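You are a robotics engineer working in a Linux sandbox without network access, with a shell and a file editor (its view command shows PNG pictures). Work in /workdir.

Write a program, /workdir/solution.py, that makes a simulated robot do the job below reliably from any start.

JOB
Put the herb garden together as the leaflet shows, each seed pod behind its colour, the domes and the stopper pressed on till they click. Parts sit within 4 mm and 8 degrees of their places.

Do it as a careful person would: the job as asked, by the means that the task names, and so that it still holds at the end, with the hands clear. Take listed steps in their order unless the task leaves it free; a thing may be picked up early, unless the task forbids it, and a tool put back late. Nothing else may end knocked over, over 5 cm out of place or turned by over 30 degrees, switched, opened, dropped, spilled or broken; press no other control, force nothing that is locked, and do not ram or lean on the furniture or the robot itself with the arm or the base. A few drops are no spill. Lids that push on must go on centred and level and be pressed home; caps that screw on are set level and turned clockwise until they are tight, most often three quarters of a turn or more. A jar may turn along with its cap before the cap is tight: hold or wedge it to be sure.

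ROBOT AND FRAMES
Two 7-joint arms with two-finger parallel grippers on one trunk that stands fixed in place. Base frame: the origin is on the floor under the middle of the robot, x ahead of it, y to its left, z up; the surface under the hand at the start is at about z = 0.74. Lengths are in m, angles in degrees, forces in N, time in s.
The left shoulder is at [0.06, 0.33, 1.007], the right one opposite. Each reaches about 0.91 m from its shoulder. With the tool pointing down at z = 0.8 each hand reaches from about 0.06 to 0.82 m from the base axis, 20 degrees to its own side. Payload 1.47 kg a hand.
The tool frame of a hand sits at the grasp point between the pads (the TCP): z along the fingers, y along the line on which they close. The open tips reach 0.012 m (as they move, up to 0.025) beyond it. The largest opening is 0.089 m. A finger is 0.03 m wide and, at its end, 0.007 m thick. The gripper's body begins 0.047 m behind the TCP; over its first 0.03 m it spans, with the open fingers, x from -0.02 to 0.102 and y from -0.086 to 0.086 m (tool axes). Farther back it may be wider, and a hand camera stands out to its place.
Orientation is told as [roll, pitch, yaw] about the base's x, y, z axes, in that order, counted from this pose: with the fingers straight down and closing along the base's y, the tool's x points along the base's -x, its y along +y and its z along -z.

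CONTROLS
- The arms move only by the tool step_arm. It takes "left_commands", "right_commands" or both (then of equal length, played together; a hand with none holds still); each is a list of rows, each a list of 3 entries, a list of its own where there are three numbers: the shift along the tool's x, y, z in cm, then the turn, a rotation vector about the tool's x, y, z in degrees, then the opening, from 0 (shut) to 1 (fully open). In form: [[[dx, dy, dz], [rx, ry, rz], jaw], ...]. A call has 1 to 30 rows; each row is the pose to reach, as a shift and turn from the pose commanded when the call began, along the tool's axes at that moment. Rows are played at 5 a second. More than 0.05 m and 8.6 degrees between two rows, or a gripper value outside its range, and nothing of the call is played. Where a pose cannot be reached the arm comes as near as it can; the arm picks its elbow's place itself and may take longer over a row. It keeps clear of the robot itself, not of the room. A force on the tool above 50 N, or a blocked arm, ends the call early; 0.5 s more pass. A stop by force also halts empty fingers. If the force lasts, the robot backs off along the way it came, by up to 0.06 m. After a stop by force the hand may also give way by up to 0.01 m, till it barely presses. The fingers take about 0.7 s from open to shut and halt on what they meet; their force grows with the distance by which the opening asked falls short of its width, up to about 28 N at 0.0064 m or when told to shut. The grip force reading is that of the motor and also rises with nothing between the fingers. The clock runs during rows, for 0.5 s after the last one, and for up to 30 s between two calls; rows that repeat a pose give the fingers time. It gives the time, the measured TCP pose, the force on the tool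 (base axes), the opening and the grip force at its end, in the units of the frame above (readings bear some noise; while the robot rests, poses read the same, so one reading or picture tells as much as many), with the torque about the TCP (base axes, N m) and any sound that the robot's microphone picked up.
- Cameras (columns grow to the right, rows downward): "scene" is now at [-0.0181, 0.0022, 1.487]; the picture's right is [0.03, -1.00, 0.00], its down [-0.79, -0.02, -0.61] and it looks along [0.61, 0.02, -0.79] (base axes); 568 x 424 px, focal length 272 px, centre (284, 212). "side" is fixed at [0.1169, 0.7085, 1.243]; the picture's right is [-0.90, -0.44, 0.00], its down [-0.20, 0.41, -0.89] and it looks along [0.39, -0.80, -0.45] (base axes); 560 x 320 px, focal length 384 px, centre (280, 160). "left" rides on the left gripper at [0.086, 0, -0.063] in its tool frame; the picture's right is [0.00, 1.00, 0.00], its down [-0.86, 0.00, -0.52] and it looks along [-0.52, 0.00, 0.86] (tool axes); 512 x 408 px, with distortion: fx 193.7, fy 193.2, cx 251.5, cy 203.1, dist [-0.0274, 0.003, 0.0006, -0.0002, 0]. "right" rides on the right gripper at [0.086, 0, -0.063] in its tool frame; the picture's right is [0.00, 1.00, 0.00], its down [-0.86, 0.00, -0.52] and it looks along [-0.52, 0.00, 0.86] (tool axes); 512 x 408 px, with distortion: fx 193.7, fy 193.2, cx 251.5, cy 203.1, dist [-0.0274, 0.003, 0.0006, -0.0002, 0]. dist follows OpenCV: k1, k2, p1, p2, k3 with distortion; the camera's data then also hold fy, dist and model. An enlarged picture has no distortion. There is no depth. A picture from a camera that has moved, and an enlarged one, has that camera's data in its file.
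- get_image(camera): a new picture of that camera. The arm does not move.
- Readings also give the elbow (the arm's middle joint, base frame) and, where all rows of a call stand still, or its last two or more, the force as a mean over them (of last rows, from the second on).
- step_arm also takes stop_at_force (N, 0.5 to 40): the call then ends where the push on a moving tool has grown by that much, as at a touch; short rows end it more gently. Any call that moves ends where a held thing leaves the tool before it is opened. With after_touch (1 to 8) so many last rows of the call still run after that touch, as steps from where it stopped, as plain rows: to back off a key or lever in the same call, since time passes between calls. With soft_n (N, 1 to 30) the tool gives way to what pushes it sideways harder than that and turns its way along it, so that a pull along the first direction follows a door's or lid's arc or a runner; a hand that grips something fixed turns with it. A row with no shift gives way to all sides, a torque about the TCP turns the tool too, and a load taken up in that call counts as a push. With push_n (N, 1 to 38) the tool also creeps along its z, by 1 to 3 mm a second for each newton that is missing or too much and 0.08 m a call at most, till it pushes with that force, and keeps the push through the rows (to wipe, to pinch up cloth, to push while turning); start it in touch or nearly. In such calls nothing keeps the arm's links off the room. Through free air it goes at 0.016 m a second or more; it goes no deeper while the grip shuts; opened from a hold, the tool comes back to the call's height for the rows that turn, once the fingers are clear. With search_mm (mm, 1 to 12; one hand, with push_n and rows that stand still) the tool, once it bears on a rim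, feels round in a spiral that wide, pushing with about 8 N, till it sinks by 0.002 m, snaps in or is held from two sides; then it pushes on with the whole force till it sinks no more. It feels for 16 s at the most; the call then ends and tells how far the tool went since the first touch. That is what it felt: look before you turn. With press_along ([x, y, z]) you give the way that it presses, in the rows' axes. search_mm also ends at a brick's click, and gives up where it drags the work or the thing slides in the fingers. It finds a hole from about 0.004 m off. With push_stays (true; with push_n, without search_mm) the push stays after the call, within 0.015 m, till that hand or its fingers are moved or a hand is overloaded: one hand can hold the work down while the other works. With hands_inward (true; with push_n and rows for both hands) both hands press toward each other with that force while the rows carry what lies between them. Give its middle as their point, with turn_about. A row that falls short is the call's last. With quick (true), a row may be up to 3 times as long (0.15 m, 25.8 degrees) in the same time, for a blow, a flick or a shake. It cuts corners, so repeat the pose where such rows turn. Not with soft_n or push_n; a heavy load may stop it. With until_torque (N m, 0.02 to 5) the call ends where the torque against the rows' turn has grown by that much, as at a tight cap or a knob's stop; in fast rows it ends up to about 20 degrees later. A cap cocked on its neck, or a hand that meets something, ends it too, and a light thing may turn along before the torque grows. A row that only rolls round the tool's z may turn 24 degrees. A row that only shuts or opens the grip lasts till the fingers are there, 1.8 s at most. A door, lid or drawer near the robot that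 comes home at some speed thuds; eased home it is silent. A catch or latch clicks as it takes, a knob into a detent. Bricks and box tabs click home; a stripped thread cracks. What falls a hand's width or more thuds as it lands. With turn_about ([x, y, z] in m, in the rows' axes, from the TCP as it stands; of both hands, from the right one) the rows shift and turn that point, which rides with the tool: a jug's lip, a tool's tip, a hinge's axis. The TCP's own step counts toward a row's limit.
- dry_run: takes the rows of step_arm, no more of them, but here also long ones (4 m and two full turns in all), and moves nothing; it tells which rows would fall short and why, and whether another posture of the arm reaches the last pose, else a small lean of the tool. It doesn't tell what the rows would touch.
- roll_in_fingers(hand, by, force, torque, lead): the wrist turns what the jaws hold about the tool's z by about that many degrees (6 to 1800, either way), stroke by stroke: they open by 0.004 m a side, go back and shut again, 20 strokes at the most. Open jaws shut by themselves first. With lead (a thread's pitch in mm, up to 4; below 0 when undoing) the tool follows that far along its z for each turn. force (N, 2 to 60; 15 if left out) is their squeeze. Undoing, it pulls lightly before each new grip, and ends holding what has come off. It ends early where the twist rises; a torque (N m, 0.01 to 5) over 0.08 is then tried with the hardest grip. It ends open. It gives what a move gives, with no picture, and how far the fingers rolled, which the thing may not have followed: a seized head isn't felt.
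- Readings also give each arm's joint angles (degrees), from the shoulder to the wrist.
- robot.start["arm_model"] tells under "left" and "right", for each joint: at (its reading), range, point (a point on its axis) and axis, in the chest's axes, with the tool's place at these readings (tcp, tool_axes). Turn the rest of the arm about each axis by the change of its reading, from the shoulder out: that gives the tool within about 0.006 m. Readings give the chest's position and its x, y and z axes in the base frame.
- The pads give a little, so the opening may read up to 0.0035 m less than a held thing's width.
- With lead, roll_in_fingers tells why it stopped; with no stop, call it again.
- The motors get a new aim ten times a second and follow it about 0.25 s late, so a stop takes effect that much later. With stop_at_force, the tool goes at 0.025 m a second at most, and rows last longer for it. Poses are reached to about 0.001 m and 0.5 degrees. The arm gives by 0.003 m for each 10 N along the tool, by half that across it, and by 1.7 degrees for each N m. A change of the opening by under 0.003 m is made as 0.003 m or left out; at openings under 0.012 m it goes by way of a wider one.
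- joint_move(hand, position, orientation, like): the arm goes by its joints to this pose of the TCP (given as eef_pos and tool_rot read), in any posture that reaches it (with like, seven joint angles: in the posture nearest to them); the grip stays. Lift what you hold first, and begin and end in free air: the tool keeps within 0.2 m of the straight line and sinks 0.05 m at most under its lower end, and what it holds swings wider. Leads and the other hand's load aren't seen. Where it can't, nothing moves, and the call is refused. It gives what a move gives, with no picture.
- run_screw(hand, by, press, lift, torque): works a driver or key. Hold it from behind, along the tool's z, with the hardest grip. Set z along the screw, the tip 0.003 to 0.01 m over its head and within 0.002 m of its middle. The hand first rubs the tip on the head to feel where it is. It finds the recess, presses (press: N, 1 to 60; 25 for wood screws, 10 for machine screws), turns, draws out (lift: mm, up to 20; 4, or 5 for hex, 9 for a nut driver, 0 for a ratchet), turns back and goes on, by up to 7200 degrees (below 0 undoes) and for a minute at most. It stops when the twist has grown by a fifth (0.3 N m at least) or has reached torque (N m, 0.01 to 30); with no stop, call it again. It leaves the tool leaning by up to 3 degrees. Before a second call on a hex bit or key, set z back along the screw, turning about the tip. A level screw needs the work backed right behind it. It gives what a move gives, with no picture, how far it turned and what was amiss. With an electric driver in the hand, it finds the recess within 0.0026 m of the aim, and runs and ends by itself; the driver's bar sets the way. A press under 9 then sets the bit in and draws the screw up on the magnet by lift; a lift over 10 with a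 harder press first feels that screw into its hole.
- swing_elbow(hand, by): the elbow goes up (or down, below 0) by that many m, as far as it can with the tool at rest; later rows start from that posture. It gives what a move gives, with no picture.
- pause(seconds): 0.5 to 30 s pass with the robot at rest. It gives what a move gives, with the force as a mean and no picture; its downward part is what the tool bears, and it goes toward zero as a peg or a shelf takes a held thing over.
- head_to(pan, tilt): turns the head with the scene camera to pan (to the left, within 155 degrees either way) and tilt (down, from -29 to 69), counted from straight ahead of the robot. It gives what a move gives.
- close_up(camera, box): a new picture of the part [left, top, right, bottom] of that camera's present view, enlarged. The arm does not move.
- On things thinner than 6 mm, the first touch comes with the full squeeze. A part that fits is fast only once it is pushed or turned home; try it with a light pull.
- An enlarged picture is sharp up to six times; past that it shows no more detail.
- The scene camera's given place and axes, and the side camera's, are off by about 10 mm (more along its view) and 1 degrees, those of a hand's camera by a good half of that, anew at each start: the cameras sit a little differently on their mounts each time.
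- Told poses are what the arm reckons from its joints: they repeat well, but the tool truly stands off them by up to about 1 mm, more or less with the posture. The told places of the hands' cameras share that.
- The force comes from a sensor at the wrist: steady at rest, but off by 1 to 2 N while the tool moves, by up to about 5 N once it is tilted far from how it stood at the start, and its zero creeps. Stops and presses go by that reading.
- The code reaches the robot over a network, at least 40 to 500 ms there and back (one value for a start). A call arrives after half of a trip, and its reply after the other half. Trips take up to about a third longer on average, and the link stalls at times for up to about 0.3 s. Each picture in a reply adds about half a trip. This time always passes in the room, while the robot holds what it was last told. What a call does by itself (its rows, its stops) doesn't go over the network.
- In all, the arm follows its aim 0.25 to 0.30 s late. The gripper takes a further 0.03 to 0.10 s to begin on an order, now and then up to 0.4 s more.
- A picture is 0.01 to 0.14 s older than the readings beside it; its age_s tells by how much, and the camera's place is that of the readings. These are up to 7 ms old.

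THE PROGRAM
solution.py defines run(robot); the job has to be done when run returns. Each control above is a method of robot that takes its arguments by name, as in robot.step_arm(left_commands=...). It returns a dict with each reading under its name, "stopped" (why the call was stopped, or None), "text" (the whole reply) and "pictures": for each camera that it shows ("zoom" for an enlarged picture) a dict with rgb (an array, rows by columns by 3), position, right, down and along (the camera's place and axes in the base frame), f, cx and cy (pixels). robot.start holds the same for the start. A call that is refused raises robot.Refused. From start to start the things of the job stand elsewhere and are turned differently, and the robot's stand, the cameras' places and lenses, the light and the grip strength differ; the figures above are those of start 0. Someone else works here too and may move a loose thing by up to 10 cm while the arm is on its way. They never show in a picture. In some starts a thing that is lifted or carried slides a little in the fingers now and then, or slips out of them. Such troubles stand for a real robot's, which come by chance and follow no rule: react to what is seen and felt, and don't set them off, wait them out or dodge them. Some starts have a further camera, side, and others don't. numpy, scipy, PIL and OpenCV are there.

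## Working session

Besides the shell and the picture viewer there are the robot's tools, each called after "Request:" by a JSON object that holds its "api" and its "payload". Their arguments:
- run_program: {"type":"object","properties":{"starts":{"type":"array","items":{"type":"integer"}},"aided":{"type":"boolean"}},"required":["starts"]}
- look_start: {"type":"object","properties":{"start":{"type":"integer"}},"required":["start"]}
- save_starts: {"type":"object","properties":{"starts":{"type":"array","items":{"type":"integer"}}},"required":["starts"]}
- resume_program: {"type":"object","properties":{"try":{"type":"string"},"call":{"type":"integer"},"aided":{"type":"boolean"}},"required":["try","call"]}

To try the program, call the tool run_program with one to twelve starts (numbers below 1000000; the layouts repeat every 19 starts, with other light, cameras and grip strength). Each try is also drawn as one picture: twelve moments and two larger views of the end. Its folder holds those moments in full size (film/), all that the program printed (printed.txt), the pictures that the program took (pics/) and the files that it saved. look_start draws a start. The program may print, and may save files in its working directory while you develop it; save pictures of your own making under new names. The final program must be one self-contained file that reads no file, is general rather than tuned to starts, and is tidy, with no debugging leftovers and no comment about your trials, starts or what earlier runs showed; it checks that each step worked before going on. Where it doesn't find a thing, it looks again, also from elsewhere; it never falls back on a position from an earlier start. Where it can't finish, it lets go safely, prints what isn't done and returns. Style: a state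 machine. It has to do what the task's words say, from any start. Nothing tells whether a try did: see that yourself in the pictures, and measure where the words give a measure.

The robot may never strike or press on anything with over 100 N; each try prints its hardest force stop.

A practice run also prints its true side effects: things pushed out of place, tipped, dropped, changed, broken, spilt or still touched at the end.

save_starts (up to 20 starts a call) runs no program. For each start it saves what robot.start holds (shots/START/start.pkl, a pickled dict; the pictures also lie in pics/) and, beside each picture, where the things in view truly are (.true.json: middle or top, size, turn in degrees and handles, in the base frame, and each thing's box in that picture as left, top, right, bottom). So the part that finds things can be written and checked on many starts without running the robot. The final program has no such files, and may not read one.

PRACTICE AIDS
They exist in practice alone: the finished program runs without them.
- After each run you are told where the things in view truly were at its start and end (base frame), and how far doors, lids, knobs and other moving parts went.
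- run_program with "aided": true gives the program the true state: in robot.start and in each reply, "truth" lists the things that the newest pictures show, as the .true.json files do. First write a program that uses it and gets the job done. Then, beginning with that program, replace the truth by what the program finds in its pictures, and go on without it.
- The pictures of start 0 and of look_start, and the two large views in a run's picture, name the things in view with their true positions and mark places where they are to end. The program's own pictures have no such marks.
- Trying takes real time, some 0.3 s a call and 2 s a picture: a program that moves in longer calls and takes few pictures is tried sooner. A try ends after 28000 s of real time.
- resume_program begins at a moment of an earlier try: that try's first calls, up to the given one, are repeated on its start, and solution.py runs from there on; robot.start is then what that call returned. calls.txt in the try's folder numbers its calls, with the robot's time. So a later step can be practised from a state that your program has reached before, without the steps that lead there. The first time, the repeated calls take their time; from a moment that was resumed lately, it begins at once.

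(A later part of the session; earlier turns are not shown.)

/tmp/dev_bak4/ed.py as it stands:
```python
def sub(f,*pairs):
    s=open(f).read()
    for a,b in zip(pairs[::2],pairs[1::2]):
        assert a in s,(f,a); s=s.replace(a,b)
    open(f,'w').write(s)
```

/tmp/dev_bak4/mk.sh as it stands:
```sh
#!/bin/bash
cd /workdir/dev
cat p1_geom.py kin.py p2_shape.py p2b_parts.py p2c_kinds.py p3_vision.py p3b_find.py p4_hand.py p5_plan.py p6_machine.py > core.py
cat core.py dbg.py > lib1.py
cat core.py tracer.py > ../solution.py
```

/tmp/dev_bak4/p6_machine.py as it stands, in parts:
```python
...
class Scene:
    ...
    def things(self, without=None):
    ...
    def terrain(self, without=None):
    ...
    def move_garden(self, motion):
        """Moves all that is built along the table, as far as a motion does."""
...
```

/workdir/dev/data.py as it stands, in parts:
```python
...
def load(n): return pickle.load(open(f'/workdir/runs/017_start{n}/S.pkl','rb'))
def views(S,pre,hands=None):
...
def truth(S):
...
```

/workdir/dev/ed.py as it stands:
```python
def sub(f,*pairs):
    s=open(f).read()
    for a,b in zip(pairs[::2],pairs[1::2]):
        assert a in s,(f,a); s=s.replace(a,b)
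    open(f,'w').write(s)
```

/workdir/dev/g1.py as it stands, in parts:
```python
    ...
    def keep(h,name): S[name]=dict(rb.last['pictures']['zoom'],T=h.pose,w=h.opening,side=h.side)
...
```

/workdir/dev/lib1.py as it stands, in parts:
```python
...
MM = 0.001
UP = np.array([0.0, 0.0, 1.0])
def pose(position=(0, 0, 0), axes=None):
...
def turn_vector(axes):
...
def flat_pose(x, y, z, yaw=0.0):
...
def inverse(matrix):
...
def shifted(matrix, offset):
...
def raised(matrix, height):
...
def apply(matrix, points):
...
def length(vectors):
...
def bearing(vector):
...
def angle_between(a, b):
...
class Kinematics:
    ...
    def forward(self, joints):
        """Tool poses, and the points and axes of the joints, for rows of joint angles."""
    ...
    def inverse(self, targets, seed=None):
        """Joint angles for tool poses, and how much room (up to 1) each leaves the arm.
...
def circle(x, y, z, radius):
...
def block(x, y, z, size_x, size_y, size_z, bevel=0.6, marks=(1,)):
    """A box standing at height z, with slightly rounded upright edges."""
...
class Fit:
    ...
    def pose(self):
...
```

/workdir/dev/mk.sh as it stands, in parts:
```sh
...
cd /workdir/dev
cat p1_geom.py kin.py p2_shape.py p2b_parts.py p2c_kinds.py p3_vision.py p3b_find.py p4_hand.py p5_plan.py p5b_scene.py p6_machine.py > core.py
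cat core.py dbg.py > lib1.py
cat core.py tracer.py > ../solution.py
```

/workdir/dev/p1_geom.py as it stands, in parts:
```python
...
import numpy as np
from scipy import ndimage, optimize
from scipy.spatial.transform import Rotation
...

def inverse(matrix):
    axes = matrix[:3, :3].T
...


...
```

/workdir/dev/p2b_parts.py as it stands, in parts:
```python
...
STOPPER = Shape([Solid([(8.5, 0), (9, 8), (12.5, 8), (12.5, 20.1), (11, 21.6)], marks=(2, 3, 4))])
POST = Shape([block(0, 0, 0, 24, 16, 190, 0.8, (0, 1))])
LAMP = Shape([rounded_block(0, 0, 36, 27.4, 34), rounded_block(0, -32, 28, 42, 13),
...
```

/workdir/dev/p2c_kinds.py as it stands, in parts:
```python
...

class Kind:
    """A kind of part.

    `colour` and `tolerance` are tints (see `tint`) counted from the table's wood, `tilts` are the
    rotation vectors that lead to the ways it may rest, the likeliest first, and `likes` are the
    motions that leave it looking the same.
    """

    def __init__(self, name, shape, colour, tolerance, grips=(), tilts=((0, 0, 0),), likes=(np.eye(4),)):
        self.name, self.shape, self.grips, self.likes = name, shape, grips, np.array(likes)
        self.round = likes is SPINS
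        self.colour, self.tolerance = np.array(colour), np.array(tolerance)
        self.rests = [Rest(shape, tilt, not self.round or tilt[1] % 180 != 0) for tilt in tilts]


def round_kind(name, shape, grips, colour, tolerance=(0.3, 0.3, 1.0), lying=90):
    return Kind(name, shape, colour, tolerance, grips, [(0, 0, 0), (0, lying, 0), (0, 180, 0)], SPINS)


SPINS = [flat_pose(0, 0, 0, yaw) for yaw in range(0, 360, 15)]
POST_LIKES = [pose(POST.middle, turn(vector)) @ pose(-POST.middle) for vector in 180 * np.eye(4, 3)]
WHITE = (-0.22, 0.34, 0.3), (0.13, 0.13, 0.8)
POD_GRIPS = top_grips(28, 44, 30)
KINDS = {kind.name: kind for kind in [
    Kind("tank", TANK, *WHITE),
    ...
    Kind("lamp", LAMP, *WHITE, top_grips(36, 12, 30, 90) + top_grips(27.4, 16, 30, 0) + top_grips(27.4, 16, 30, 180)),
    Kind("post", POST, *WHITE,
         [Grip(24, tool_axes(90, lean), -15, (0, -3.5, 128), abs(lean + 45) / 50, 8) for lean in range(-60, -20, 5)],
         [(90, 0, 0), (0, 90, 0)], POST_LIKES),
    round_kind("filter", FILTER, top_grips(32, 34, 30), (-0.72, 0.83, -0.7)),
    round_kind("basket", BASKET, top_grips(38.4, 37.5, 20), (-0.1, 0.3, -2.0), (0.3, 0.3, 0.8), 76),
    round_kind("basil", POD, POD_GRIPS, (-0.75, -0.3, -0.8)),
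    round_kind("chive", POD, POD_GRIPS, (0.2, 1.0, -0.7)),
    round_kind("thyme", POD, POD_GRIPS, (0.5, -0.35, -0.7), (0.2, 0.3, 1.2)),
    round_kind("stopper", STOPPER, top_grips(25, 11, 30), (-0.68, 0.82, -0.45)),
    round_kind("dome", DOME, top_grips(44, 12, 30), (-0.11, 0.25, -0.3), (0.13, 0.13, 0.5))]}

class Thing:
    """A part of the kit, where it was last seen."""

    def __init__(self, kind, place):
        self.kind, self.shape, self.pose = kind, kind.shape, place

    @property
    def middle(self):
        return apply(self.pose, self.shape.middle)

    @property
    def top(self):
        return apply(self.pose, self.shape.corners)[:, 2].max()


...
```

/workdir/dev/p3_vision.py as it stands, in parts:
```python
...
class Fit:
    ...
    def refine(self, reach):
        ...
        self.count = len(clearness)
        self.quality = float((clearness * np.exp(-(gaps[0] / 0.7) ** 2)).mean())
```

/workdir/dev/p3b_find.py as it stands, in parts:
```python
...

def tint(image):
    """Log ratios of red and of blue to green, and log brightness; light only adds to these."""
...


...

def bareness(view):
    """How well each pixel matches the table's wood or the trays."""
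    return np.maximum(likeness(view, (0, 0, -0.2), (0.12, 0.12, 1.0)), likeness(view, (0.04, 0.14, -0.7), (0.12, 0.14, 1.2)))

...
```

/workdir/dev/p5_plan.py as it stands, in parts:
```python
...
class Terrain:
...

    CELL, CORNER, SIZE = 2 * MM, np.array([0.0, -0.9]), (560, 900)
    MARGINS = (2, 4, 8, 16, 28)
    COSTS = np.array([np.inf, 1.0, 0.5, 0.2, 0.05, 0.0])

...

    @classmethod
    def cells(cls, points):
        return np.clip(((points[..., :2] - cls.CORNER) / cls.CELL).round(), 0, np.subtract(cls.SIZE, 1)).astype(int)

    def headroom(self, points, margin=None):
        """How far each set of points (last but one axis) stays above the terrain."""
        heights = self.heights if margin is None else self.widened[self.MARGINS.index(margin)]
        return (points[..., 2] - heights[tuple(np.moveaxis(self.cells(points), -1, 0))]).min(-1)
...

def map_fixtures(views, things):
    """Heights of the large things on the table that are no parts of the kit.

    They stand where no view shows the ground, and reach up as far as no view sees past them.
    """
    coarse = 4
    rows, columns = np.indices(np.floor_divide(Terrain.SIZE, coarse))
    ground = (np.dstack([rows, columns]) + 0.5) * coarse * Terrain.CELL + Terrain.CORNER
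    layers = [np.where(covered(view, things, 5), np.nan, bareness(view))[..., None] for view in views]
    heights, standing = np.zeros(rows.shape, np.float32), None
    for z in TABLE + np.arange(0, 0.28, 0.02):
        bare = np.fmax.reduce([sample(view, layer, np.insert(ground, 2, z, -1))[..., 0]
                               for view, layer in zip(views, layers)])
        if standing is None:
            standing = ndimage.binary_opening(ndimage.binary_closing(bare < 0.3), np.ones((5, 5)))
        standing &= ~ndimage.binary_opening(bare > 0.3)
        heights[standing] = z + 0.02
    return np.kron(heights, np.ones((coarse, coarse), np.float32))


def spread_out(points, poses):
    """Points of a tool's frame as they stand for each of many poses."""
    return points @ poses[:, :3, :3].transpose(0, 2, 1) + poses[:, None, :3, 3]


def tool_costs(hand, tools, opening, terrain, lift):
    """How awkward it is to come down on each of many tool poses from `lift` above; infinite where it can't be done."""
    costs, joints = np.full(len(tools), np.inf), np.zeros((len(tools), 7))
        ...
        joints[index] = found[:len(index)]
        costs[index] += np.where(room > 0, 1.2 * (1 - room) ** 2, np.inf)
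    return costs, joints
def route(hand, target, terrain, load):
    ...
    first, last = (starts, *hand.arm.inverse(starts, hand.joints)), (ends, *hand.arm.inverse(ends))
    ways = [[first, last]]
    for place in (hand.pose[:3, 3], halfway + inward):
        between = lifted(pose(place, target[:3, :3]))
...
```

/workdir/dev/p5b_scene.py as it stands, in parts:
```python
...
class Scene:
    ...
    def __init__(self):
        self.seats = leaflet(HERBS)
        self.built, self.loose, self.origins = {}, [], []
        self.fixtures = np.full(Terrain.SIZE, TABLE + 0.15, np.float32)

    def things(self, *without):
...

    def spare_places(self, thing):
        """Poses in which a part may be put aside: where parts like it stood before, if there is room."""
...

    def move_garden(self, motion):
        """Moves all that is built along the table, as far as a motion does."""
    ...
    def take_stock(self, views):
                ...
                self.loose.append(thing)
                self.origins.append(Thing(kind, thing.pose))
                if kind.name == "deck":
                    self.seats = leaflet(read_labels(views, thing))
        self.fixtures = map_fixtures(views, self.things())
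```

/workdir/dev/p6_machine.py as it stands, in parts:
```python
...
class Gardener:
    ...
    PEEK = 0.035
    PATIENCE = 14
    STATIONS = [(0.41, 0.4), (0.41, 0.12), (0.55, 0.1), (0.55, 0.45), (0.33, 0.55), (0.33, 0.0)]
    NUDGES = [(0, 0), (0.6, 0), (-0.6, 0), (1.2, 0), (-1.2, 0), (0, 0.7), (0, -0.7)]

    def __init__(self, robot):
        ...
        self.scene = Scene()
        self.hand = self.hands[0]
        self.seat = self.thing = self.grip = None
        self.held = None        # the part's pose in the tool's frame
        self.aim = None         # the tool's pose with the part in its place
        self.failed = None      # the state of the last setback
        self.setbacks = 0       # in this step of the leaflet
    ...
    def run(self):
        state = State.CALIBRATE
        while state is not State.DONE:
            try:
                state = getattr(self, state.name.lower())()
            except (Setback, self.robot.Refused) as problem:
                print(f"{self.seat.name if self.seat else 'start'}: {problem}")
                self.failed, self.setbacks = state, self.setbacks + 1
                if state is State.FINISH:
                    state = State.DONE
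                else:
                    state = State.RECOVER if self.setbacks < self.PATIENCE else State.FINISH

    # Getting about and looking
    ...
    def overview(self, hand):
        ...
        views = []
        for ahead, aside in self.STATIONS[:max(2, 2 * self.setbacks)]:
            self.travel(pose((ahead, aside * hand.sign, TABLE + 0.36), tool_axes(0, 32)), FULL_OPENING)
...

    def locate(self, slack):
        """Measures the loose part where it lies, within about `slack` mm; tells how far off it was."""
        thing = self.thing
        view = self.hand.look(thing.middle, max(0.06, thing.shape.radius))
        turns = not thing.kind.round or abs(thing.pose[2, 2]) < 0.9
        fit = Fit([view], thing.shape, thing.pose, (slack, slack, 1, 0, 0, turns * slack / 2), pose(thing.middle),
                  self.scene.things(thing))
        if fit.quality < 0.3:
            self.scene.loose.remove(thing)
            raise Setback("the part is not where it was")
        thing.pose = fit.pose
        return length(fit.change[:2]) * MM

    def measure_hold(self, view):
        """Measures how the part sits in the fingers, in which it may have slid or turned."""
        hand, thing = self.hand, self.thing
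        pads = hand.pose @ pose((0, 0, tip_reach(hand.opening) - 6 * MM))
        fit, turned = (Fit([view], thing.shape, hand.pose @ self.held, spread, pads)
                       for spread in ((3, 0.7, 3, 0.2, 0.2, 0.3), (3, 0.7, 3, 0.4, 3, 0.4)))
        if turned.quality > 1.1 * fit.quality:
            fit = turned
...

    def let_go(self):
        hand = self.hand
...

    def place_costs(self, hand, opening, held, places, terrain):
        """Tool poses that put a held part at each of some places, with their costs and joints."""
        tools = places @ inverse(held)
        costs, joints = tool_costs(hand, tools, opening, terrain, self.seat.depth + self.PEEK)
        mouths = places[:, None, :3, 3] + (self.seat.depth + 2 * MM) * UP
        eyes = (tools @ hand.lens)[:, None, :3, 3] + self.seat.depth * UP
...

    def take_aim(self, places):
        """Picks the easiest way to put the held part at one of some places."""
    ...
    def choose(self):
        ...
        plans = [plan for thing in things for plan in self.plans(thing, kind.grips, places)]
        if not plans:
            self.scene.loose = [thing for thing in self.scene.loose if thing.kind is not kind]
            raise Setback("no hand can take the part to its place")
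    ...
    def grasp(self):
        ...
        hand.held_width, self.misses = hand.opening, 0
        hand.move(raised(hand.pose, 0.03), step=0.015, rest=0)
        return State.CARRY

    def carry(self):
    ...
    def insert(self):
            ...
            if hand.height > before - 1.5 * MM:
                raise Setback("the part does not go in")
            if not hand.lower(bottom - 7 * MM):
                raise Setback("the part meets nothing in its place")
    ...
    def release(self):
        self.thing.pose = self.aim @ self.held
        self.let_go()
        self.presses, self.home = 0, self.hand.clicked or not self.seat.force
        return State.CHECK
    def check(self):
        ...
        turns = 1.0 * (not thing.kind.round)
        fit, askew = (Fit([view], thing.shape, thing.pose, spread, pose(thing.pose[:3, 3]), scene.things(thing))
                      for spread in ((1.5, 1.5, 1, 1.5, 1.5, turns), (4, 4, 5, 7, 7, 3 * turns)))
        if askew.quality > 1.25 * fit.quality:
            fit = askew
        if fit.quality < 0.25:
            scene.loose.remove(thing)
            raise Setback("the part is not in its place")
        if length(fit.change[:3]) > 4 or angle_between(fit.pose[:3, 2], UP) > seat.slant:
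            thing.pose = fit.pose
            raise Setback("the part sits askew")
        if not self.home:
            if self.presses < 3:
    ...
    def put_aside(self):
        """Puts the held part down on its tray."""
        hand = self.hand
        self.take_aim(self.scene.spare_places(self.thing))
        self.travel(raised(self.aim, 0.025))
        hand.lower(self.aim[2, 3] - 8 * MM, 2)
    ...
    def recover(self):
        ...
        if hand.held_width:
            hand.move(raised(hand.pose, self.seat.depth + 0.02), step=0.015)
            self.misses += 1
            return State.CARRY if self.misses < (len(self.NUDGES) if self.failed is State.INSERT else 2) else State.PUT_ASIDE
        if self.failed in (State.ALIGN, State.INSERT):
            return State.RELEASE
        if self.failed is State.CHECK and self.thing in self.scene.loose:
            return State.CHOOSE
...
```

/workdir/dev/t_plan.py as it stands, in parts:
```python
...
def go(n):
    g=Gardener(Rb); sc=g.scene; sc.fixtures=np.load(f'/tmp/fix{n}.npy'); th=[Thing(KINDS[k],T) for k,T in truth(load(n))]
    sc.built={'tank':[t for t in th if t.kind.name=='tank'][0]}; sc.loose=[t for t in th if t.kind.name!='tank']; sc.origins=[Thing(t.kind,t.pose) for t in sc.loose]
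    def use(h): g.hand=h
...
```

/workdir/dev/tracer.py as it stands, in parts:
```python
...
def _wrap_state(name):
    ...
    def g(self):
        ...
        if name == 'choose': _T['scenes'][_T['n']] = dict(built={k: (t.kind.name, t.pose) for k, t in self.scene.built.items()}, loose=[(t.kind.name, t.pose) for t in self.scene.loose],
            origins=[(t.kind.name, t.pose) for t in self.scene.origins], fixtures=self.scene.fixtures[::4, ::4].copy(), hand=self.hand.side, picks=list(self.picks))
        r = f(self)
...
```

```bash
cd /workdir/dev; python3 - <<'EOF'
from ed import sub
sub('p2b_parts.py','block(0, 0, 0, 24, 16, 190, 0.8, (0, 1))','block(0, 0, 0, 23.4, 16, 190, 0.8, (0, 1))')
sub('p2c_kinds.py','''        self.round = likes is SPINS
''','''        self.round = likes is SPINS
        self.ranged = shape is not POST     # whether one picture tells how far away it is
''')
sub('p5_plan.py','''def tool_costs(hand, tools, opening, terrain, lift):
    """How awkward it is to come down on each of many tool poses from `lift` above; infinite where it can't be done."""''',
'''def tool_costs(hand, tools, opening, terrain, lift, least_room=0.0):
    """How awkward it is to come down on each of many tool poses from `lift` above; infinite if it can't be done."""''',
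'np.where(room > 0,','np.where(room > least_room,',
'''    ways = [[first, last]]
''','''    here = starts[:, 2, 3] < hand.height + 1 * MM
    first[1][here], first[2][here] = hand.joints, 1
    ways = [[first, last]]
''')
sub('p6_machine.py',
'NUDGES = [(0, 0), (0.6, 0), (-0.6, 0), (1.2, 0), (-1.2, 0), (0, 0.7), (0, -0.7)]','NUDGES = [(0, 0), (0, 0), (0.7, 0), (-0.7, 0), (0, 0.7), (0, -0.7), (1.4, 0), (-1.4, 0)]',
'''        fit = Fit([view], thing.shape, thing.pose, (slack, slack, 1, 0, 0, turns * slack / 2), pose(thing.middle),
                  self.scene.things(thing))
''','''        spread = (slack, slack, thing.kind.ranged, 0, 0, turns * slack / 2)
        fit = Fit([view], thing.shape, thing.pose, spread, pose(thing.middle), self.scene.things(thing))
''',
'''        pads = hand.pose @ pose((0, 0, tip_reach(hand.opening) - 6 * MM))
        fit, turned = (Fit([view], thing.shape, hand.pose @ self.held, spread, pads)
                       for spread in ((3, 0.7, 3, 0.2, 0.2, 0.3), (3, 0.7, 3, 0.4, 3, 0.4)))
''','''        pads = flat_pose(*apply(hand.pose, (0, 0, tip_reach(hand.opening) - 6 * MM)), bearing(hand.pose[:3, 0]))
        fit, turned = (Fit([view], thing.shape, hand.pose @ self.held, (3 * thing.kind.ranged, 0.7, 3, *turns), pads)
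                       for turns in ((0.2, 0.2 * thing.kind.ranged, 0.3), (0.4, 3, 0.4)))
''',
'''    def let_go(self):''','''    def feel_hold(self):
        """Corrects the hold along the line of sight, by the height at which the part has met the rim of its place."""
        hand = self.hand
        foot = hand.pose @ self.held
        sight = (foot - hand.pose @ hand.lens @ hand.mount)[:3, 3]
        error = (self.aim @ self.held - foot)[2, 3] + self.seat.depth
        if abs(error) < 7 * MM:
            self.held = inverse(hand.pose) @ shifted(foot, sight * error / sight[2])

    def let_go(self):''',
'def place_costs(self, hand, opening, held, places, terrain):','def place_costs(self, hand, opening, held, places, terrain, least_room=0.0):',
'self.seat.depth + self.PEEK)\n        mouths','self.seat.depth + self.PEEK, least_room)\n        mouths',
'''        hand = self.hand
        tools, costs, joints = self.place_costs(hand, self.grip.opening, self.held, places, self.scene.terrain(self.thing))
''','''        hand, terrain = self.hand, self.scene.terrain(self.thing)
        tools, costs, joints = self.place_costs(hand, self.grip.opening, self.held, places, terrain, -0.28)
''',
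'''                raise Setback("the part does not go in")
''','''                self.feel_hold()
                hand.move(raised(target, seat.depth + 0.01), step=0.01, rest=0)
                raise Setback("the part does not go in")
''',
'''        if length(fit.change[:3]) > 4 or angle_between(fit.pose[:3, 2], UP) > seat.slant:
            thing.pose = fit.pose
            raise Setback("the part sits askew")
''','''        drift = (fit.pose - thing.pose)[:3, 3]
        if length(drift) > (8 if self.presses else 4) * MM or angle_between(fit.pose[:3, 2], UP) > seat.slant:
            thing.pose = fit.pose
            raise Setback("the part sits askew")
        if seat.force:
            thing.pose = shifted(thing.pose, drift * (1, 1, 0))
            scene.move_garden(pose((thing.pose - scene.built["tank"].pose @ seat.pose)[:3, 3]))
''',
'''            hand.move(raised(hand.pose, self.seat.depth + 0.02), step=0.015)
            self.misses += 1
            return State.CARRY if self.misses < (len(self.NUDGES) if self.failed is State.INSERT else 2) else State.PUT_ASIDE
''','''            self.misses += 1
            tries = len(self.NUDGES) if self.failed is State.INSERT else 2
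            return State.CARRY if self.misses < tries else State.PUT_ASIDE
''')
EOF
./mk.sh; cat > t_reach14.py <<'EOF'
from data import *
S=pickle.load(open('/workdir/shots/0/start.pkl','rb'))
class Rb: start=S
h=Hand(Rb,'right'); K=KINDS['post']
for g in K.grips[::2]:
    row=[]
    for d in range(0,50,5):
        tank=flat_pose(0.665+d*.0009,0.029+d*.0004,TABLE,-162)@flat_pose(0,-0.0145,0); P=tank@leaflet(HERBS)[-2].pose@K.likes; P=P[P[:,2,2]>.9]@g.tool
        j,r=h.arm.inverse([raised(p,z) for p in P for z in (0,.075)]); r=r.reshape(2,2).min(1); row.append('%.2f'%r.max())
    print(round(math.degrees(math.asin(g.tool[2,0]))),*row)
EOF
python3 t_reach14.py; grep -n "joint_move\|close_up" ../runs/025_start14/calls.txt | sed -n '/^36[0-9]/p'
```

```text
-60 0.12 0.00 -0.15 -1.00 -1.00 -1.00 -1.00 -1.00 -1.00 -1.00
-50 0.09 -0.03 -0.21 -1.00 -1.00 -1.00 -1.00 -1.00 -1.00 -1.00
-40 0.03 -0.12 -0.37 -1.00 -1.00 -1.00 -1.00 -1.00 -1.00 -1.00
-30 -0.08 -0.30 -1.00 -1.00 -1.00 -1.00 -1.00 -1.00 -1.00 -1.00
364:364 690.8 s close_up
365:365 695.5 s joint_move
367:367 697.8 s close_up
```

```bash
cd /workdir/dev; cat > t_reach14b.py <<'EOF'
from data import *
S=pickle.load(open('/workdir/shots/0/start.pkl','rb'))
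class Rb: start=S
h=Hand(Rb,'right'); K=KINDS['post']; print(h.arm.low,h.arm.high)
rng=np.random.default_rng(0); seeds=rng.uniform([-40,0,-170,40,-175,-90,-170],[60,90,170,100,175,170,170],(300,7))
for g in K.grips[::3]:
    for d in (0,10,20,30,50,70):
        tank=flat_pose(0.665+d*.0009,0.029+d*.0004,TABLE,-162)@flat_pose(0,-0.0145,0); P=tank@leaflet(HERBS)[-2].pose@K.likes; P=P[P[:,2,2]>.9]@g.tool
        out=[]
        for p in P:
            j,r=h.arm.inverse([raised(p,.04)]*300,seeds); T=h.arm.forward(j)[0]; ok=(length(T[:,:3,3]-raised(p,.04)[:3,3])<.002)&(np.minimum(j-h.arm.low,h.arm.high-j).min(1)>3)&(length(turn_vector(p[:3,:3].T@T[:,:3,:3]))<.5)
            if ok.any(): k=np.where(ok,j[:,3],0).argmax(); out.append((round(bearing(p[:3,0])),j[k].round().astype(int).tolist()))
        print(round(math.degrees(math.asin(g.tool[2,0]))),d,out)
EOF
python3 t_reach14b.py
```

```text
[-175. -116. -175.   -3. -175.  -95. -175.] [175. 118. 175. 181. 175. 178. 175.]
-60 0 [(-72, [-18, 73, 65, 51, -1, 78, 88])]
-60 10 [(-72, [-14, 75, 64, 43, 0, 82, 88])]
-60 20 [(-72, [-6, 79, 63, 29, -1, 88, 88])]
-60 30 []
-60 50 []
-60 70 []
-45 0 [(-72, [-12, 63, 54, 51, -1, 78, 91])]
-45 10 [(-72, [-8, 66, 50, 43, 1, 82, 90])]
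-45 20 [(-72, [-1, 71, 49, 28, -1, 88, 91])]
-45 30 []
-45 50 []
-45 70 []
-30 0 [(-72, [-2, 55, 37, 49, 0, 80, 93])]
-30 10 [(-72, [2, 60, 35, 39, 0, 84, 93])]
-30 20 []
-30 30 []
-30 50 []
-30 70 []
```

```bash
cd /workdir/dev; python3 - <<'EOF'
from ed import sub
# ---- kinds
sub('p2c_kinds.py',
'''class Kind:
''','''def turning_grips(shape, width, reach, from_top=False):
    """Steeply leaning grips, down to `reach` from one end of a round part, that serve lying and standing on that end."""
    radius, grips = shape.corners[:, 0].max() / MM - 3.5, []
    for lean in (-35, -30, -25, 55, 60, 65):
        corner = (np.sign(lean) * radius, 0, reach + radius * math.tan(math.radians(abs(lean))))
        grips.append(Grip(width, tool_axes(0, lean), 15 * np.sign(lean), corner, spare=14))
        if from_top:
            grips[-1].tool = about(shape.middle, (0, 180, 0)) @ grips[-1].tool
    return grips


class Kind:
''',
'''    `colour` and `tolerance` are tints (see `tint`) counted from the table's wood, `tilts` are the
    rotation vectors that lead to the ways it may rest, the likeliest first, and `likes` are the
    motions that leave it looking the same.
''','''    `colour` and `tolerance` are tints (see `tint`) counted from the table's wood, `tilts` are the
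    rotation vectors that lead to the ways it may rest, the likeliest first, and `likes` are the
    motions that leave it looking the same.  `turners` holds, for each rest after the first, the
    grips that turn it from there to the rest before.
''',
'''tilts=((0, 0, 0),), likes=(np.eye(4),)):
        self.name, self.shape, self.grips, self.likes = name, shape, grips, np.array(likes)
''','''tilts=((0, 0, 0),), likes=(np.eye(4),), turners=()):
        self.name, self.shape, self.grips, self.likes, self.turners = name, shape, grips, np.array(likes), turners
''',
'''def round_kind(name, shape, grips, colour, tolerance=(0.3, 0.3, 1.0), lying=90):
    return Kind(name, shape, colour, tolerance, grips, [(0, 0, 0), (0, lying, 0), (0, 180, 0)], SPINS)
''','''def round_kind(name, shape, grips, foot, head, colour, tolerance=(0.3, 0.3, 1.0), lying=90):
    """A kind of turned part; `foot` and `head` give the width and reach of its turning grips at either end."""
    turners = [turning_grips(shape, *foot), turning_grips(shape, *head, from_top=True)]
    return Kind(name, shape, colour, tolerance, grips, [(0, 0, 0), (0, lying, 0), (0, 180, 0)], SPINS, turners)
''',
'[pose(POST.middle, turn(vector)) @ pose(-POST.middle) for vector in 180 * np.eye(4, 3)]','[about(POST.middle, vector) for vector in 180 * np.eye(4, 3)]',
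'POD_GRIPS = top_grips(28, 44, 30)\n','''POD_GRIPS = top_grips(28, 44, 30), (28, 26), (28, 15)
POST_GRIPS = [Grip(width, tool_axes(heading, lean), -15, (*corner, 128), abs(lean + 45) / 50, 8)
              for width, heading, corner in ((24, 90, (0, -3.5)), (16, 0, (-7.5, 0))) for lean in range(-60, -20, 5)]
''',
'''    Kind("post", POST, *WHITE,
         [Grip(24, tool_axes(90, lean), -15, (0, -3.5, 128), abs(lean + 45) / 50, 8) for lean in range(-60, -20, 5)],
         [(90, 0, 0), (0, 90, 0)], POST_LIKES),
''','''    Kind("post", POST, *WHITE, POST_GRIPS, [(90, 0, 0), (0, 90, 0)], POST_LIKES),
''',
'top_grips(32, 34, 30), (','top_grips(32, 34, 30), (32, 16), (32, 16), (',
'top_grips(38.4, 37.5, 20), (','top_grips(38.4, 37.5, 20), (45, 26), (45, 5), (',
'POD, POD_GRIPS','POD, *POD_GRIPS',
'top_grips(25, 11, 30), (','top_grips(25, 11, 30), (25, 13.5), (17.5, 14.5), (',
'top_grips(44, 12, 30), (','top_grips(44, 12, 30), (44, 9), (44, 12), (',
'''    """A part of the kit, where it was last seen."""

    def __init__(self, kind, place):
        self.kind, self.shape, self.pose = kind, kind.shape, place
''','''    """A part of the kit: where it was found, and where it was last seen."""

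    def __init__(self, kind, place):
        self.kind, self.shape, self.origin, self.pose = kind, kind.shape, place, place
''',
'''    @property
    def top(self):''','''    @property
    def rest(self):
        """Which of its kind's ways to rest it is nearest to."""
        ups = (self.pose @ self.kind.likes)[:, 2, :3]
        return int(np.argmax([(ups @ rest.pose[2, :3]).max() for rest in self.kind.rests]))

    @property
    def top(self):''')
sub('p1_geom.py','''def inverse(matrix):''','''def about(point, vector):
    """The motion that turns round a point by a rotation vector."""
    return pose(point, turn(vector)) @ pose(-point)


def inverse(matrix):''')
# ---- vision
sub('p3_vision.py','''        self.quality = float((clearness * np.exp(-(gaps[0] / 0.7) ** 2)).mean())
''','''        self.quality = float((clearness * np.exp(-(gaps[0] / 0.7) ** 2)).mean())


def likeliest(expected, *others, doubt=1.25):
    """The expected fit, unless another is better by a factor."""
    return max([expected, *others], key=lambda fit: fit.quality * (doubt if fit is expected else 1))
''')
sub('p3b_find.py','''def tint(image):''','''WOOD = (0, 0, -0.2), (0.12, 0.12, 1.0)
TRAY = (0.04, 0.14, -0.7), (0.12, 0.14, 1.2)


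def tint(image):''',
'np.maximum(likeness(view, (0, 0, -0.2), (0.12, 0.12, 1.0)), likeness(view, (0.04, 0.14, -0.7), (0.12, 0.14, 1.2)))','np.maximum(likeness(view, *WOOD), likeness(view, *TRAY))',
'''def bareness(view):''','''def best_sample(views, layers, points):
    """The highest value that any view's layer has where points show; NaN where none shows them."""
    return np.fmax.reduce([sample(view, layer[..., None], points)[..., 0] for view, layer in zip(views, layers)])


def bareness(view):''')
s=open('p5_plan.py').read(); i=s.index('def map_fixtures'); j=s.index('def spread_out')
s=s[:i]+'''def map_fixtures(views, things):
    """Heights of the large things on the table that are no parts of the kit.

    They stand where no view shows the ground, and reach up as far as no view sees past them.
    """
    layers = [np.where(covered(view, things, 5), np.nan, bareness(view)) for view in views]
    bare = best_sample(views, layers, Terrain.plots(TABLE))
    standing = ndimage.binary_opening(ndimage.binary_closing(bare < 0.3), np.ones((5, 5)))
    heights = np.zeros(standing.shape, np.float32)
    for z in TABLE + np.arange(0, 0.28, 0.02):
        standing &= ~ndimage.binary_opening(best_sample(views, layers, Terrain.plots(z)) > 0.3)
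        heights[standing] = z + 0.02
    return np.kron(heights, np.ones((Terrain.PLOT,) * 2, np.float32))


def map_floors(views, things):
    """For each plot, the height of the open table or open tray that the views show there; else NaN."""
    masks = [covered(view, things, 2) for view in views]
    wood, tray = (best_sample(views, [np.where(mask, np.nan, likeness(view, *ground)) for view, mask in zip(views, masks)],
                              Terrain.plots(TABLE)) for ground in (WOOD, TRAY))
    open_ = [ndimage.binary_erosion(ndimage.median_filter((one > 0.4) & (one > other), 3), np.ones((5, 5)))
             for one, other in ((wood, tray), (tray, wood))]
    return np.select(open_, (TABLE, TRAY_FLOOR), np.nan)


'''+s[j:]
open('p5_plan.py','w').write(s)
sub('p5_plan.py','''    CELL, CORNER, SIZE = 2 * MM, np.array([0.0, -0.9]), (560, 900)
''','''    CELL, CORNER, SIZE = 2 * MM, np.array([0.0, -0.9]), (560, 900)
    PLOT = 4    # cells to the side of a plot, the unit of coarser maps
''','''    def headroom(self''','''    @classmethod
    def plots(cls, height):
        """The middles of all plots, at a height."""
        index = np.dstack(np.indices(np.floor_divide(cls.SIZE, cls.PLOT)))
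        return np.insert((index + 0.5) * cls.PLOT * cls.CELL + cls.CORNER, 2, height, -1)

    def headroom(self''','lift, least_room=0.0','lift, least_room=-0.15')
s=open('p5b_scene.py').read(); i=s.index('    def spare_places'); j=s.index('    def move_garden')
s=s[:i]+'''    def spare_places(self, kind, rest, count):
        """Poses in which a part may be put aside on open ground, mostly where both hands reach well."""
        random = np.random.default_rng(0)
        spots = Terrain.plots(0)[np.isfinite(self.floors)]
        spots = spots[spatial.Delaunay(self.extent).find_simplex(spots[:, :2]) >= 0].repeat(4, 0)
        footprint, places = np.concatenate([rest.inside, rest.beside[0]]), []
        for x, y, _ in spots[np.argsort(length(spots) + random.uniform(0, 0.15, len(spots)))]:
            yaw = random.uniform(0, 360)
            floors = self.floors[tuple((Terrain.cells(apply(flat_pose(x, y, 0, yaw), footprint)) // Terrain.PLOT).T)]
            if np.ptp(floors) == 0 and len(places) < count:
                places.append(flat_pose(x, y, floors[0], yaw) @ rest.pose)
        return places

'''+s[j:]
open('p5b_scene.py','w').write(s)
sub('p5b_scene.py','''        self.built, self.loose, self.origins = {}, [], []
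        self.fixtures = np.full(Terrain.SIZE, TABLE + 0.15, np.float32)
''','''        self.built, self.loose = {}, []
        self.fixtures, self.floors = np.full(Terrain.SIZE, TABLE + 0.15, np.float32), None
        self.extent = np.zeros((0, 2))     # points that are known to lie over the table
''','''                self.origins.append(Thing(kind, thing.pose))
''','','''        self.fixtures = map_fixtures(views, self.things())
''','''        self.fixtures, self.floors = map_fixtures(views, self.things()), map_floors(views, self.things())
        self.extent = np.concatenate([self.extent] + [apply(t.pose, t.shape.corners[::7])[:, :2] for t in self.things()])
''')
sub('p1_geom.py','from scipy import ndimage, optimize','from scipy import ndimage, optimize, spatial')
s=open('p6_machine.py').read(); i=s.index('    def locate('); j=s.index('    def measure_hold')
s=s[:i]+'''    def locate(self, slack):
        """Measures the loose part, expected within about `slack` mm of where it was, and tells how far off it is."""
        thing, kind, rest = self.thing, self.thing.kind, self.thing.rest
        view = self.hand.look(thing.middle, max(0.06, thing.shape.radius))
        yaw = kind.rests[rest].turns * slack / 2
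        level, askew = (slack, slack, kind.ranged, 0, 0, yaw), (slack, slack, 3, 3, 3, yaw)
        guesses = [(thing.pose, level), (thing.pose, askew)]
        if kind.round:
            guesses.append((about(thing.middle, (0, 0, 180) if yaw else (0, 180, 0)) @ thing.pose, level))
        fit = likeliest(*[Fit([view], thing.shape, guess, spread, pose(thing.middle), self.scene.things(thing))
                          for guess, spread in guesses])
        if fit.quality < 0.3:
            self.scene.loose.remove(thing)
            raise Setback("the part is not where it was")
        before, thing.pose = thing.pose, fit.pose
        if fit.guess is not before:
            raise Setback("the part is the other way round")
        return length(fit.change[:2]) * MM

'''+s[j:]
open('p6_machine.py','w').write(s)
sub('p6_machine.py',
'''        fit, turned = (Fit([view], thing.shape, hand.pose @ self.held, (3 * thing.kind.ranged, 0.7, 3, *turns), pads)
                       for turns in ((0.2, 0.2 * thing.kind.ranged, 0.3), (0.4, 3, 0.4)))
        if turned.quality > 1.1 * fit.quality:
            fit = turned
''','''        fit = likeliest(*[Fit([view], thing.shape, hand.pose @ self.held, (3 * thing.kind.ranged, 0.7, 3, *turns), pads)
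                          for turns in ((0.2, 0.2 * thing.kind.ranged, 0.3), (0.4, 3, 0.4))], doubt=1.1)
''',
'''        fit, askew = (Fit([view], thing.shape, thing.pose, spread, pose(thing.pose[:3, 3]), scene.things(thing))
                      for spread in ((1.5, 1.5, 1, 1.5, 1.5, turns), (4, 4, 5, 7, 7, 3 * turns)))
        if askew.quality > 1.25 * fit.quality:
            fit = askew
''','''        fit = likeliest(*[Fit([view], thing.shape, thing.pose, spread, pose(thing.pose[:3, 3]), scene.things(thing))
                          for spread in ((1.5, 1.5, thing.kind.ranged, 1.5, 1.5, turns), (4, 4, 5, 7, 7, 3 * turns))])
''',
'terrain, least_room=0.0):','terrain, least_room=-0.15):','terrain, -0.28)','terrain, -0.3)',
'''        self.failed = None ''','''        self.detour = None      # where to put the part aside, if it can't go straight to its place
        self.failed = None ''',
'''    def take_aim(self, places):''','''    def detours(self, thing, places):
        """Plans that turn a fallen part, or put a part where a hand can take it to its place; and where they put it."""
        kind, rest = thing.kind, thing.rest
        if kind.turners and rest:
            grips, spare = kind.turners[rest - 1], self.scene.spare_places(kind, kind.rests[rest - 1], 25)
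        else:
            grips, spare = kind.grips, self.scene.spare_places(kind, kind.rests[rest], 40)
            spare = [place for place in spare
                     if any(plan[0] < 2 for plan in self.plans(Thing(kind, place), grips, places))]
        spare = np.reshape([place @ kind.likes for place in spare], (-1, 4, 4))
        return list(self.plans(thing, grips, spare)), spare

    def take_aim(self, places):''',
'''        if not plans:
            self.scene.loose =''','''        self.detour = None
        for thing in things:
            if not plans and self.setbacks:
                plans, self.detour = self.detours(thing, places)
        if not plans:
            self.scene.loose =''',
'''step=0.015, rest=0)
        return State.CARRY
''','''step=0.015, rest=0)
        return State.CARRY if self.detour is None else State.PUT_ASIDE
''',
'''        """Puts the held part down on its tray."""
        hand = self.hand
        self.take_aim(self.scene.spare_places(self.thing))
''','''        """Puts the held part down on open ground: for a detour, or else where it was found."""
        hand, thing = self.hand, self.thing
        if self.detour is None or self.misses > 1:
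            spare = [thing.origin, *self.scene.spare_places(thing.kind, thing.kind.rests[0], 10)]
            self.detour = np.concatenate([place @ thing.kind.likes for place in spare])
        self.take_aim(self.detour)
''','''        self.thing.pose = self.aim @ self.held
        self.let_go()
        return State.SURVEY''','''        thing.origin = thing.pose = self.aim @ self.held
        self.let_go()
        return State.SURVEY''',
'return State.CARRY if self.misses < tries else','return State.CARRY if self.detour is None and self.misses < tries else',
'''        if self.failed is State.CHECK and self.thing in self.scene.loose:''','''        if self.failed in (State.APPROACH, State.CHECK) and self.thing in self.scene.loose and not hand.stopped:''')
sub('tracer.py',"origins=[(t.kind.name, t.pose) for t in self.scene.origins]","floors=self.scene.floors, extent=self.scene.extent, setbacks=self.setbacks")
EOF
./mk.sh; cat > t_det.py <<'EOF'
# offline: detours on true layouts
from data import *
class Rb:
    start=pickle.load(open('/workdir/shots/0/start.pkl','rb'))
def hl(T): return '%d/%d'%(bearing(np.cross(UP,T[:3,1])),round(math.degrees(math.asin(T[2,0]))))
ims=[]
for n in map(int,sys.argv[1:]):
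    S=load(n); V=views(S,'ov')
    for side in ('left','right'):
        vs=[v for v in V if v.hand.side==side]; w=wood_tint(vs)
        for v in vs: v.hand.wood=w
    g=Gardener(Rb); sc=g.scene; sc.fixtures=np.load(f'/tmp/fix{n}.npy'); th=[Thing(KINDS[k],T) for k,T in truth(S)]
    sc.built={'tank':[t for t in th if t.kind.name=='tank'][0]}; sc.loose=[t for t in th if t.kind.name!='tank']
    sc.floors=map_floors(V,th); sc.extent=np.concatenate([apply(t.pose, t.shape.corners[::7])[:, :2] for t in th])
    im=np.zeros(sc.floors.shape+(3,),np.uint8); im[sc.floors==TABLE]=(200,160,60); im[sc.floors==TRAY_FLOOR]=(120,60,40)
    im=cv2.resize(im,None,fx=4,fy=4,interpolation=cv2.INTER_NEAREST); im[sc.terrain().heights>TABLE+.001]=(255,255,255)
    for p in sc.spare_places(KINDS['basil'],KINDS['basil'].rests[0],25): cv2.circle(im,tuple(Terrain.cells(p[:3,3])[::-1].tolist()),4,(0,255,0),-1)
    ims.append(im[100:460,130:830][::-1,::-1])
    if n==int(sys.argv[1]):
      g.use=lambda h:setattr(g,'hand',h); g.setbacks=1
      for name in ('filter','basket','basil','dome','stopper'):
        for rest in (1,2):
            t=time.time(); g.seat=[s for s in sc.seats if s.kind.name==name][0]; T=[t for t in sc.loose if t.kind.name==name][0]; keep=T.pose
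            T.pose=flat_pose(*keep[:3,3],50)@T.kind.rests[rest].pose; plans,spare=g.detours(T,sc.seat_places(g.seat))
            if plans: c,_,h,gr,P=min(plans,key=lambda p:p[0]); print(n,name,T.rest,len(plans),'%.2f'%c,h.side,hl(P@gr.tool),'tip over floor %.1f'%(1000*(apply(P@gr.tool,hand_points(gr.width))[:,2].min()-TRAY_FLOOR)),'%.0fs'%(time.time()-t))
            else: print(n,name,T.rest,'none')
            T.pose=keep
sheet(ims,2,'/tmp/m.png')
EOF
python3 t_det.py 14 1 6 12
```

```text
14 filter 1 none
14 filter 2 6 0.36 left -100/-25 tip over floor 9.2 0s
14 basket 1 none
14 basket 2 none
14 basil 1 none
14 basil 2 12 0.29 right -25/-25 tip over floor 7.3 1s
14 dome 1 none
14 dome 2 10 0.20 right 4/65 tip over floor 24.9 1s
14 stopper 1 2 0.68 right 50/-30 tip over floor 3.5 1s
14 stopper 2 9 0.28 right -84/-35 tip over floor 3.6 1s
```

View /tmp/m.png

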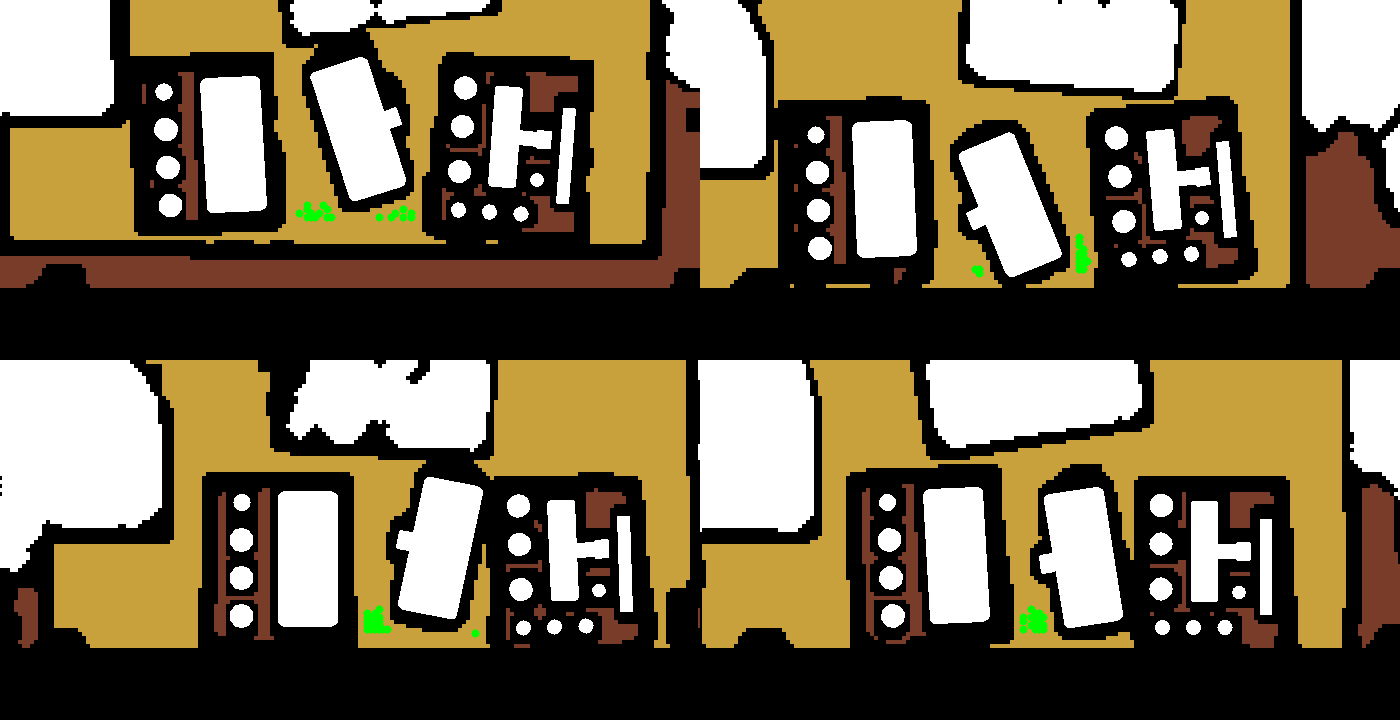

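```bash
cd /workdir/dev; sed -i 's/random.uniform(0, 0.15, len(spots))/random.uniform(0, 1, len(spots)) ** 0.3/' p5b_scene.py; ./mk.sh; cat > t_det2.py <<'EOF'
from data import *
class Rb:
    start=pickle.load(open('/workdir/shots/0/start.pkl','rb'))
rng=np.random.default_rng(1)
for n in map(int,sys.argv[1:]):
    S=load(n); V=views(S,'ov')
    for side in ('left','right'):
        vs=[v for v in V if v.hand.side==side]; w=wood_tint(vs)
        for v in vs: v.hand.wood=w
    g=Gardener(Rb); sc=g.scene; sc.fixtures=np.load(f'/tmp/fix{n}.npy'); th=[Thing(KINDS[k],T) for k,T in truth(S)]
    sc.built={'tank':[t for t in th if t.kind.name=='tank'][0]}; sc.loose=[t for t in th if t.kind.name!='tank']
    sc.floors=map_floors(V,th); sc.extent=np.concatenate([apply(t.pose, t.shape.corners[::7])[:, :2] for t in th])
    g.use=lambda h:setattr(g,'hand',h); g.setbacks=1; out=[]
    for s in sc.seats:
        g.seat=s; T=[t for t in sc.loose if t.kind is s.kind][0]; keep=T.pose
        if s.kind.round and s.name.split()[0] not in ('chive',):
            row=''
            for k in range(6):
                while True:
                    T.pose=flat_pose(*(keep[:3,3]+(*rng.normal(size=2)*.02,0)),rng.uniform(0,360))@T.kind.rests[1].pose
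                    if sc.terrain(T).headroom(apply(T.pose,T.shape.corners))>0: break
                plans,spare=g.detours(T,None); ter=sc.terrain(T)
                picks=sum(np.isfinite(tool_costs(h,T.pose@T.kind.likes@gr.tool,gr.opening,ter,.07)[0]).any() for h in g.hands for gr in T.kind.turners[0]) if not plans else 0
                row+='+' if plans else 'p' if picks==0 else 'd'
            out.append(s.name.split()[-1][:4]+':'+row)
        T.pose=sc.built['tank'].pose@s.pose; sc.loose.remove(T); sc.built[s.name]=T
    print(n,*out)
EOF
python3 t_det2.py 14 1 & python3 t_det2.py 6 12; wait
```

```text
6 filt:pppp++ bask:++++++ bask:++++++ pod:p+p+p+ pod:++++++ dome:pp+pp+ dome:p+++p+ stop:+p+p+p
12 filt:ppp+p+ bask:+p++++ bask:++++++ pod:+++ppp pod:++++p+ dome:ppp+pp dome:pp++++ stop:++++p+
14 filt:ppp+pp bask:++++++ bask:++++++ pod:+p+p++ pod:++++++ dome:p+pppp dome:+p+++p stop:p+p++p
1 filt:pppp+p bask:++p+p+ bask:++++++ pod:p+++pp pod:++++++ dome:+ppp+p dome:+pp+p+ stop:++++++
```

```bash
cd /workdir/dev; python3 - <<'EOF'
from ed import sub
sub('p2c_kinds.py','''    """Steeply leaning grips, down to `reach` from one end of a round part, that serve lying and standing on that end."""''',
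'''    """Grips down to `reach` from one end of a round part, that serve while it lies or stands on that end."""''',
'''    for lean in (-35, -30, -25, 55, 60, 65):
        corner = (np.sign(lean) * radius, 0, reach + radius * math.tan(math.radians(abs(lean))))
''','''    for lean in (-90, -70, -50, -35, -30, -25, 0, 55, 60, 65, 90):
        corner = (np.sign(lean) * radius, 0, reach + min(24, radius * math.tan(math.radians(abs(lean)))))
''')
sub('p5b_scene.py','''        random = np.random.default_rng(0)
''','','random.uniform(0, 1','self.random.uniform(0, 1','yaw = random.','yaw = self.random.',
'''        self.extent = np.zeros''','''        self.random = np.random.default_rng(0)
        self.extent = np.zeros''')
s=open('p6_machine.py').read(); i=s.index('    def detours('); j=s.index('    def take_aim')
s=s[:i]+'''    def detours(self, thing, places):
        """Plans that turn a fallen part, or else move a part to where it is easier to take; and where they put it."""
        kind, rest = thing.kind, thing.rest
        fallen = kind.round and rest > 0
        grips = kind.turners[rest - 1] if fallen else kind.grips
        for goal in (rest - 1, rest) if fallen else (rest,):
            spare = [place @ kind.likes for place in self.scene.spare_places(kind, kind.rests[goal], 40)
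                     if fallen or any(plan[0] < 2 for plan in self.plans(Thing(kind, place), grips, places))]
            spare = np.reshape(spare, (-1, 4, 4))
            plans = list(self.plans(thing, grips, spare))
            if plans:
                return plans, spare
        return [], None

'''+s[j:]
open('p6_machine.py','w').write(s)
sub('p6_machine.py','''        while state is not State.DONE:
            try:
''','''        while state is not State.DONE:
            if self.setbacks >= self.PATIENCE:
                state = State.FINISH
            try:
''','''                if state is State.FINISH:
                    state = State.DONE
                else:
                    state = State.RECOVER if self.setbacks < self.PATIENCE else State.FINISH
''','''                state = State.DONE if state is State.FINISH else State.RECOVER
''','''        self.let_go()
        return State.SURVEY
''','''        self.let_go()
        self.setbacks += 1
        return State.SURVEY
''','PATIENCE = 14','PATIENCE = 16')
sub('p6_machine.py','self.STATIONS[:max(2, 2 * self.setbacks)]','self.STATIONS[:2 + 2 * (self.setbacks // 2)]')
EOF
./mk.sh; python3 t_det2.py 14 & python3 t_plan.py 14 6; wait
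```

```text
14 filt:pp++p+ bask:++++++ bask:++++++ pod:+p++++ pod:++++++ dome:+++ppp dome:++++++ stop:p+p+++Traceback (most recent call last):
  File "/workdir/dev/t_plan.py", line 24, in <module>
    for n in map(int,sys.argv[1:]): go(n)
                                    ~~^^^
  File "/workdir/dev/t_plan.py", line 16, in go
    try: g.take_aim(sc.spare_places(g.thing))
                    ~~~~~~~~~~~~~~~^^^^^^^^^
TypeError: Scene.spare_places() missing 2 required positional arguments: 'rest' and 'count'
```

```bash
cd /workdir/dev; python3 - <<'EOF'
from ed import sub
sub('t_plan.py','''            try: g.take_aim(sc.spare_places(g.thing))
            except Setback: out.append('NOSPARE')
''','',"; sc.origins=[Thing(t.kind,t.pose) for t in sc.loose]","")
EOF
python3 t_plan.py 14 & python3 t_plan.py 6; wait; python3 -m pyflakes core.py 2>/dev/null | head
```

```text
14 fiter:l10 deeck:l-10 baket:l-20 chket:l0 thket:l0 bapod:l20 chpod:l10 thpod:r0 baome:l20 chome:r-20 thome:r0 stper:r0 poost:r-45(0.1,1.0) laamp:r20 12.0s
6 fiter:l0 deeck:l0 baket:l0 chket:l-10 thket:r-10 bapod:r0 chpod:r10 thpod:r-10 baome:r0 chome:r0 thome:r0 stper:r-10 poost:r-45(1.7,0.2) laamp:r0 12.6s
```

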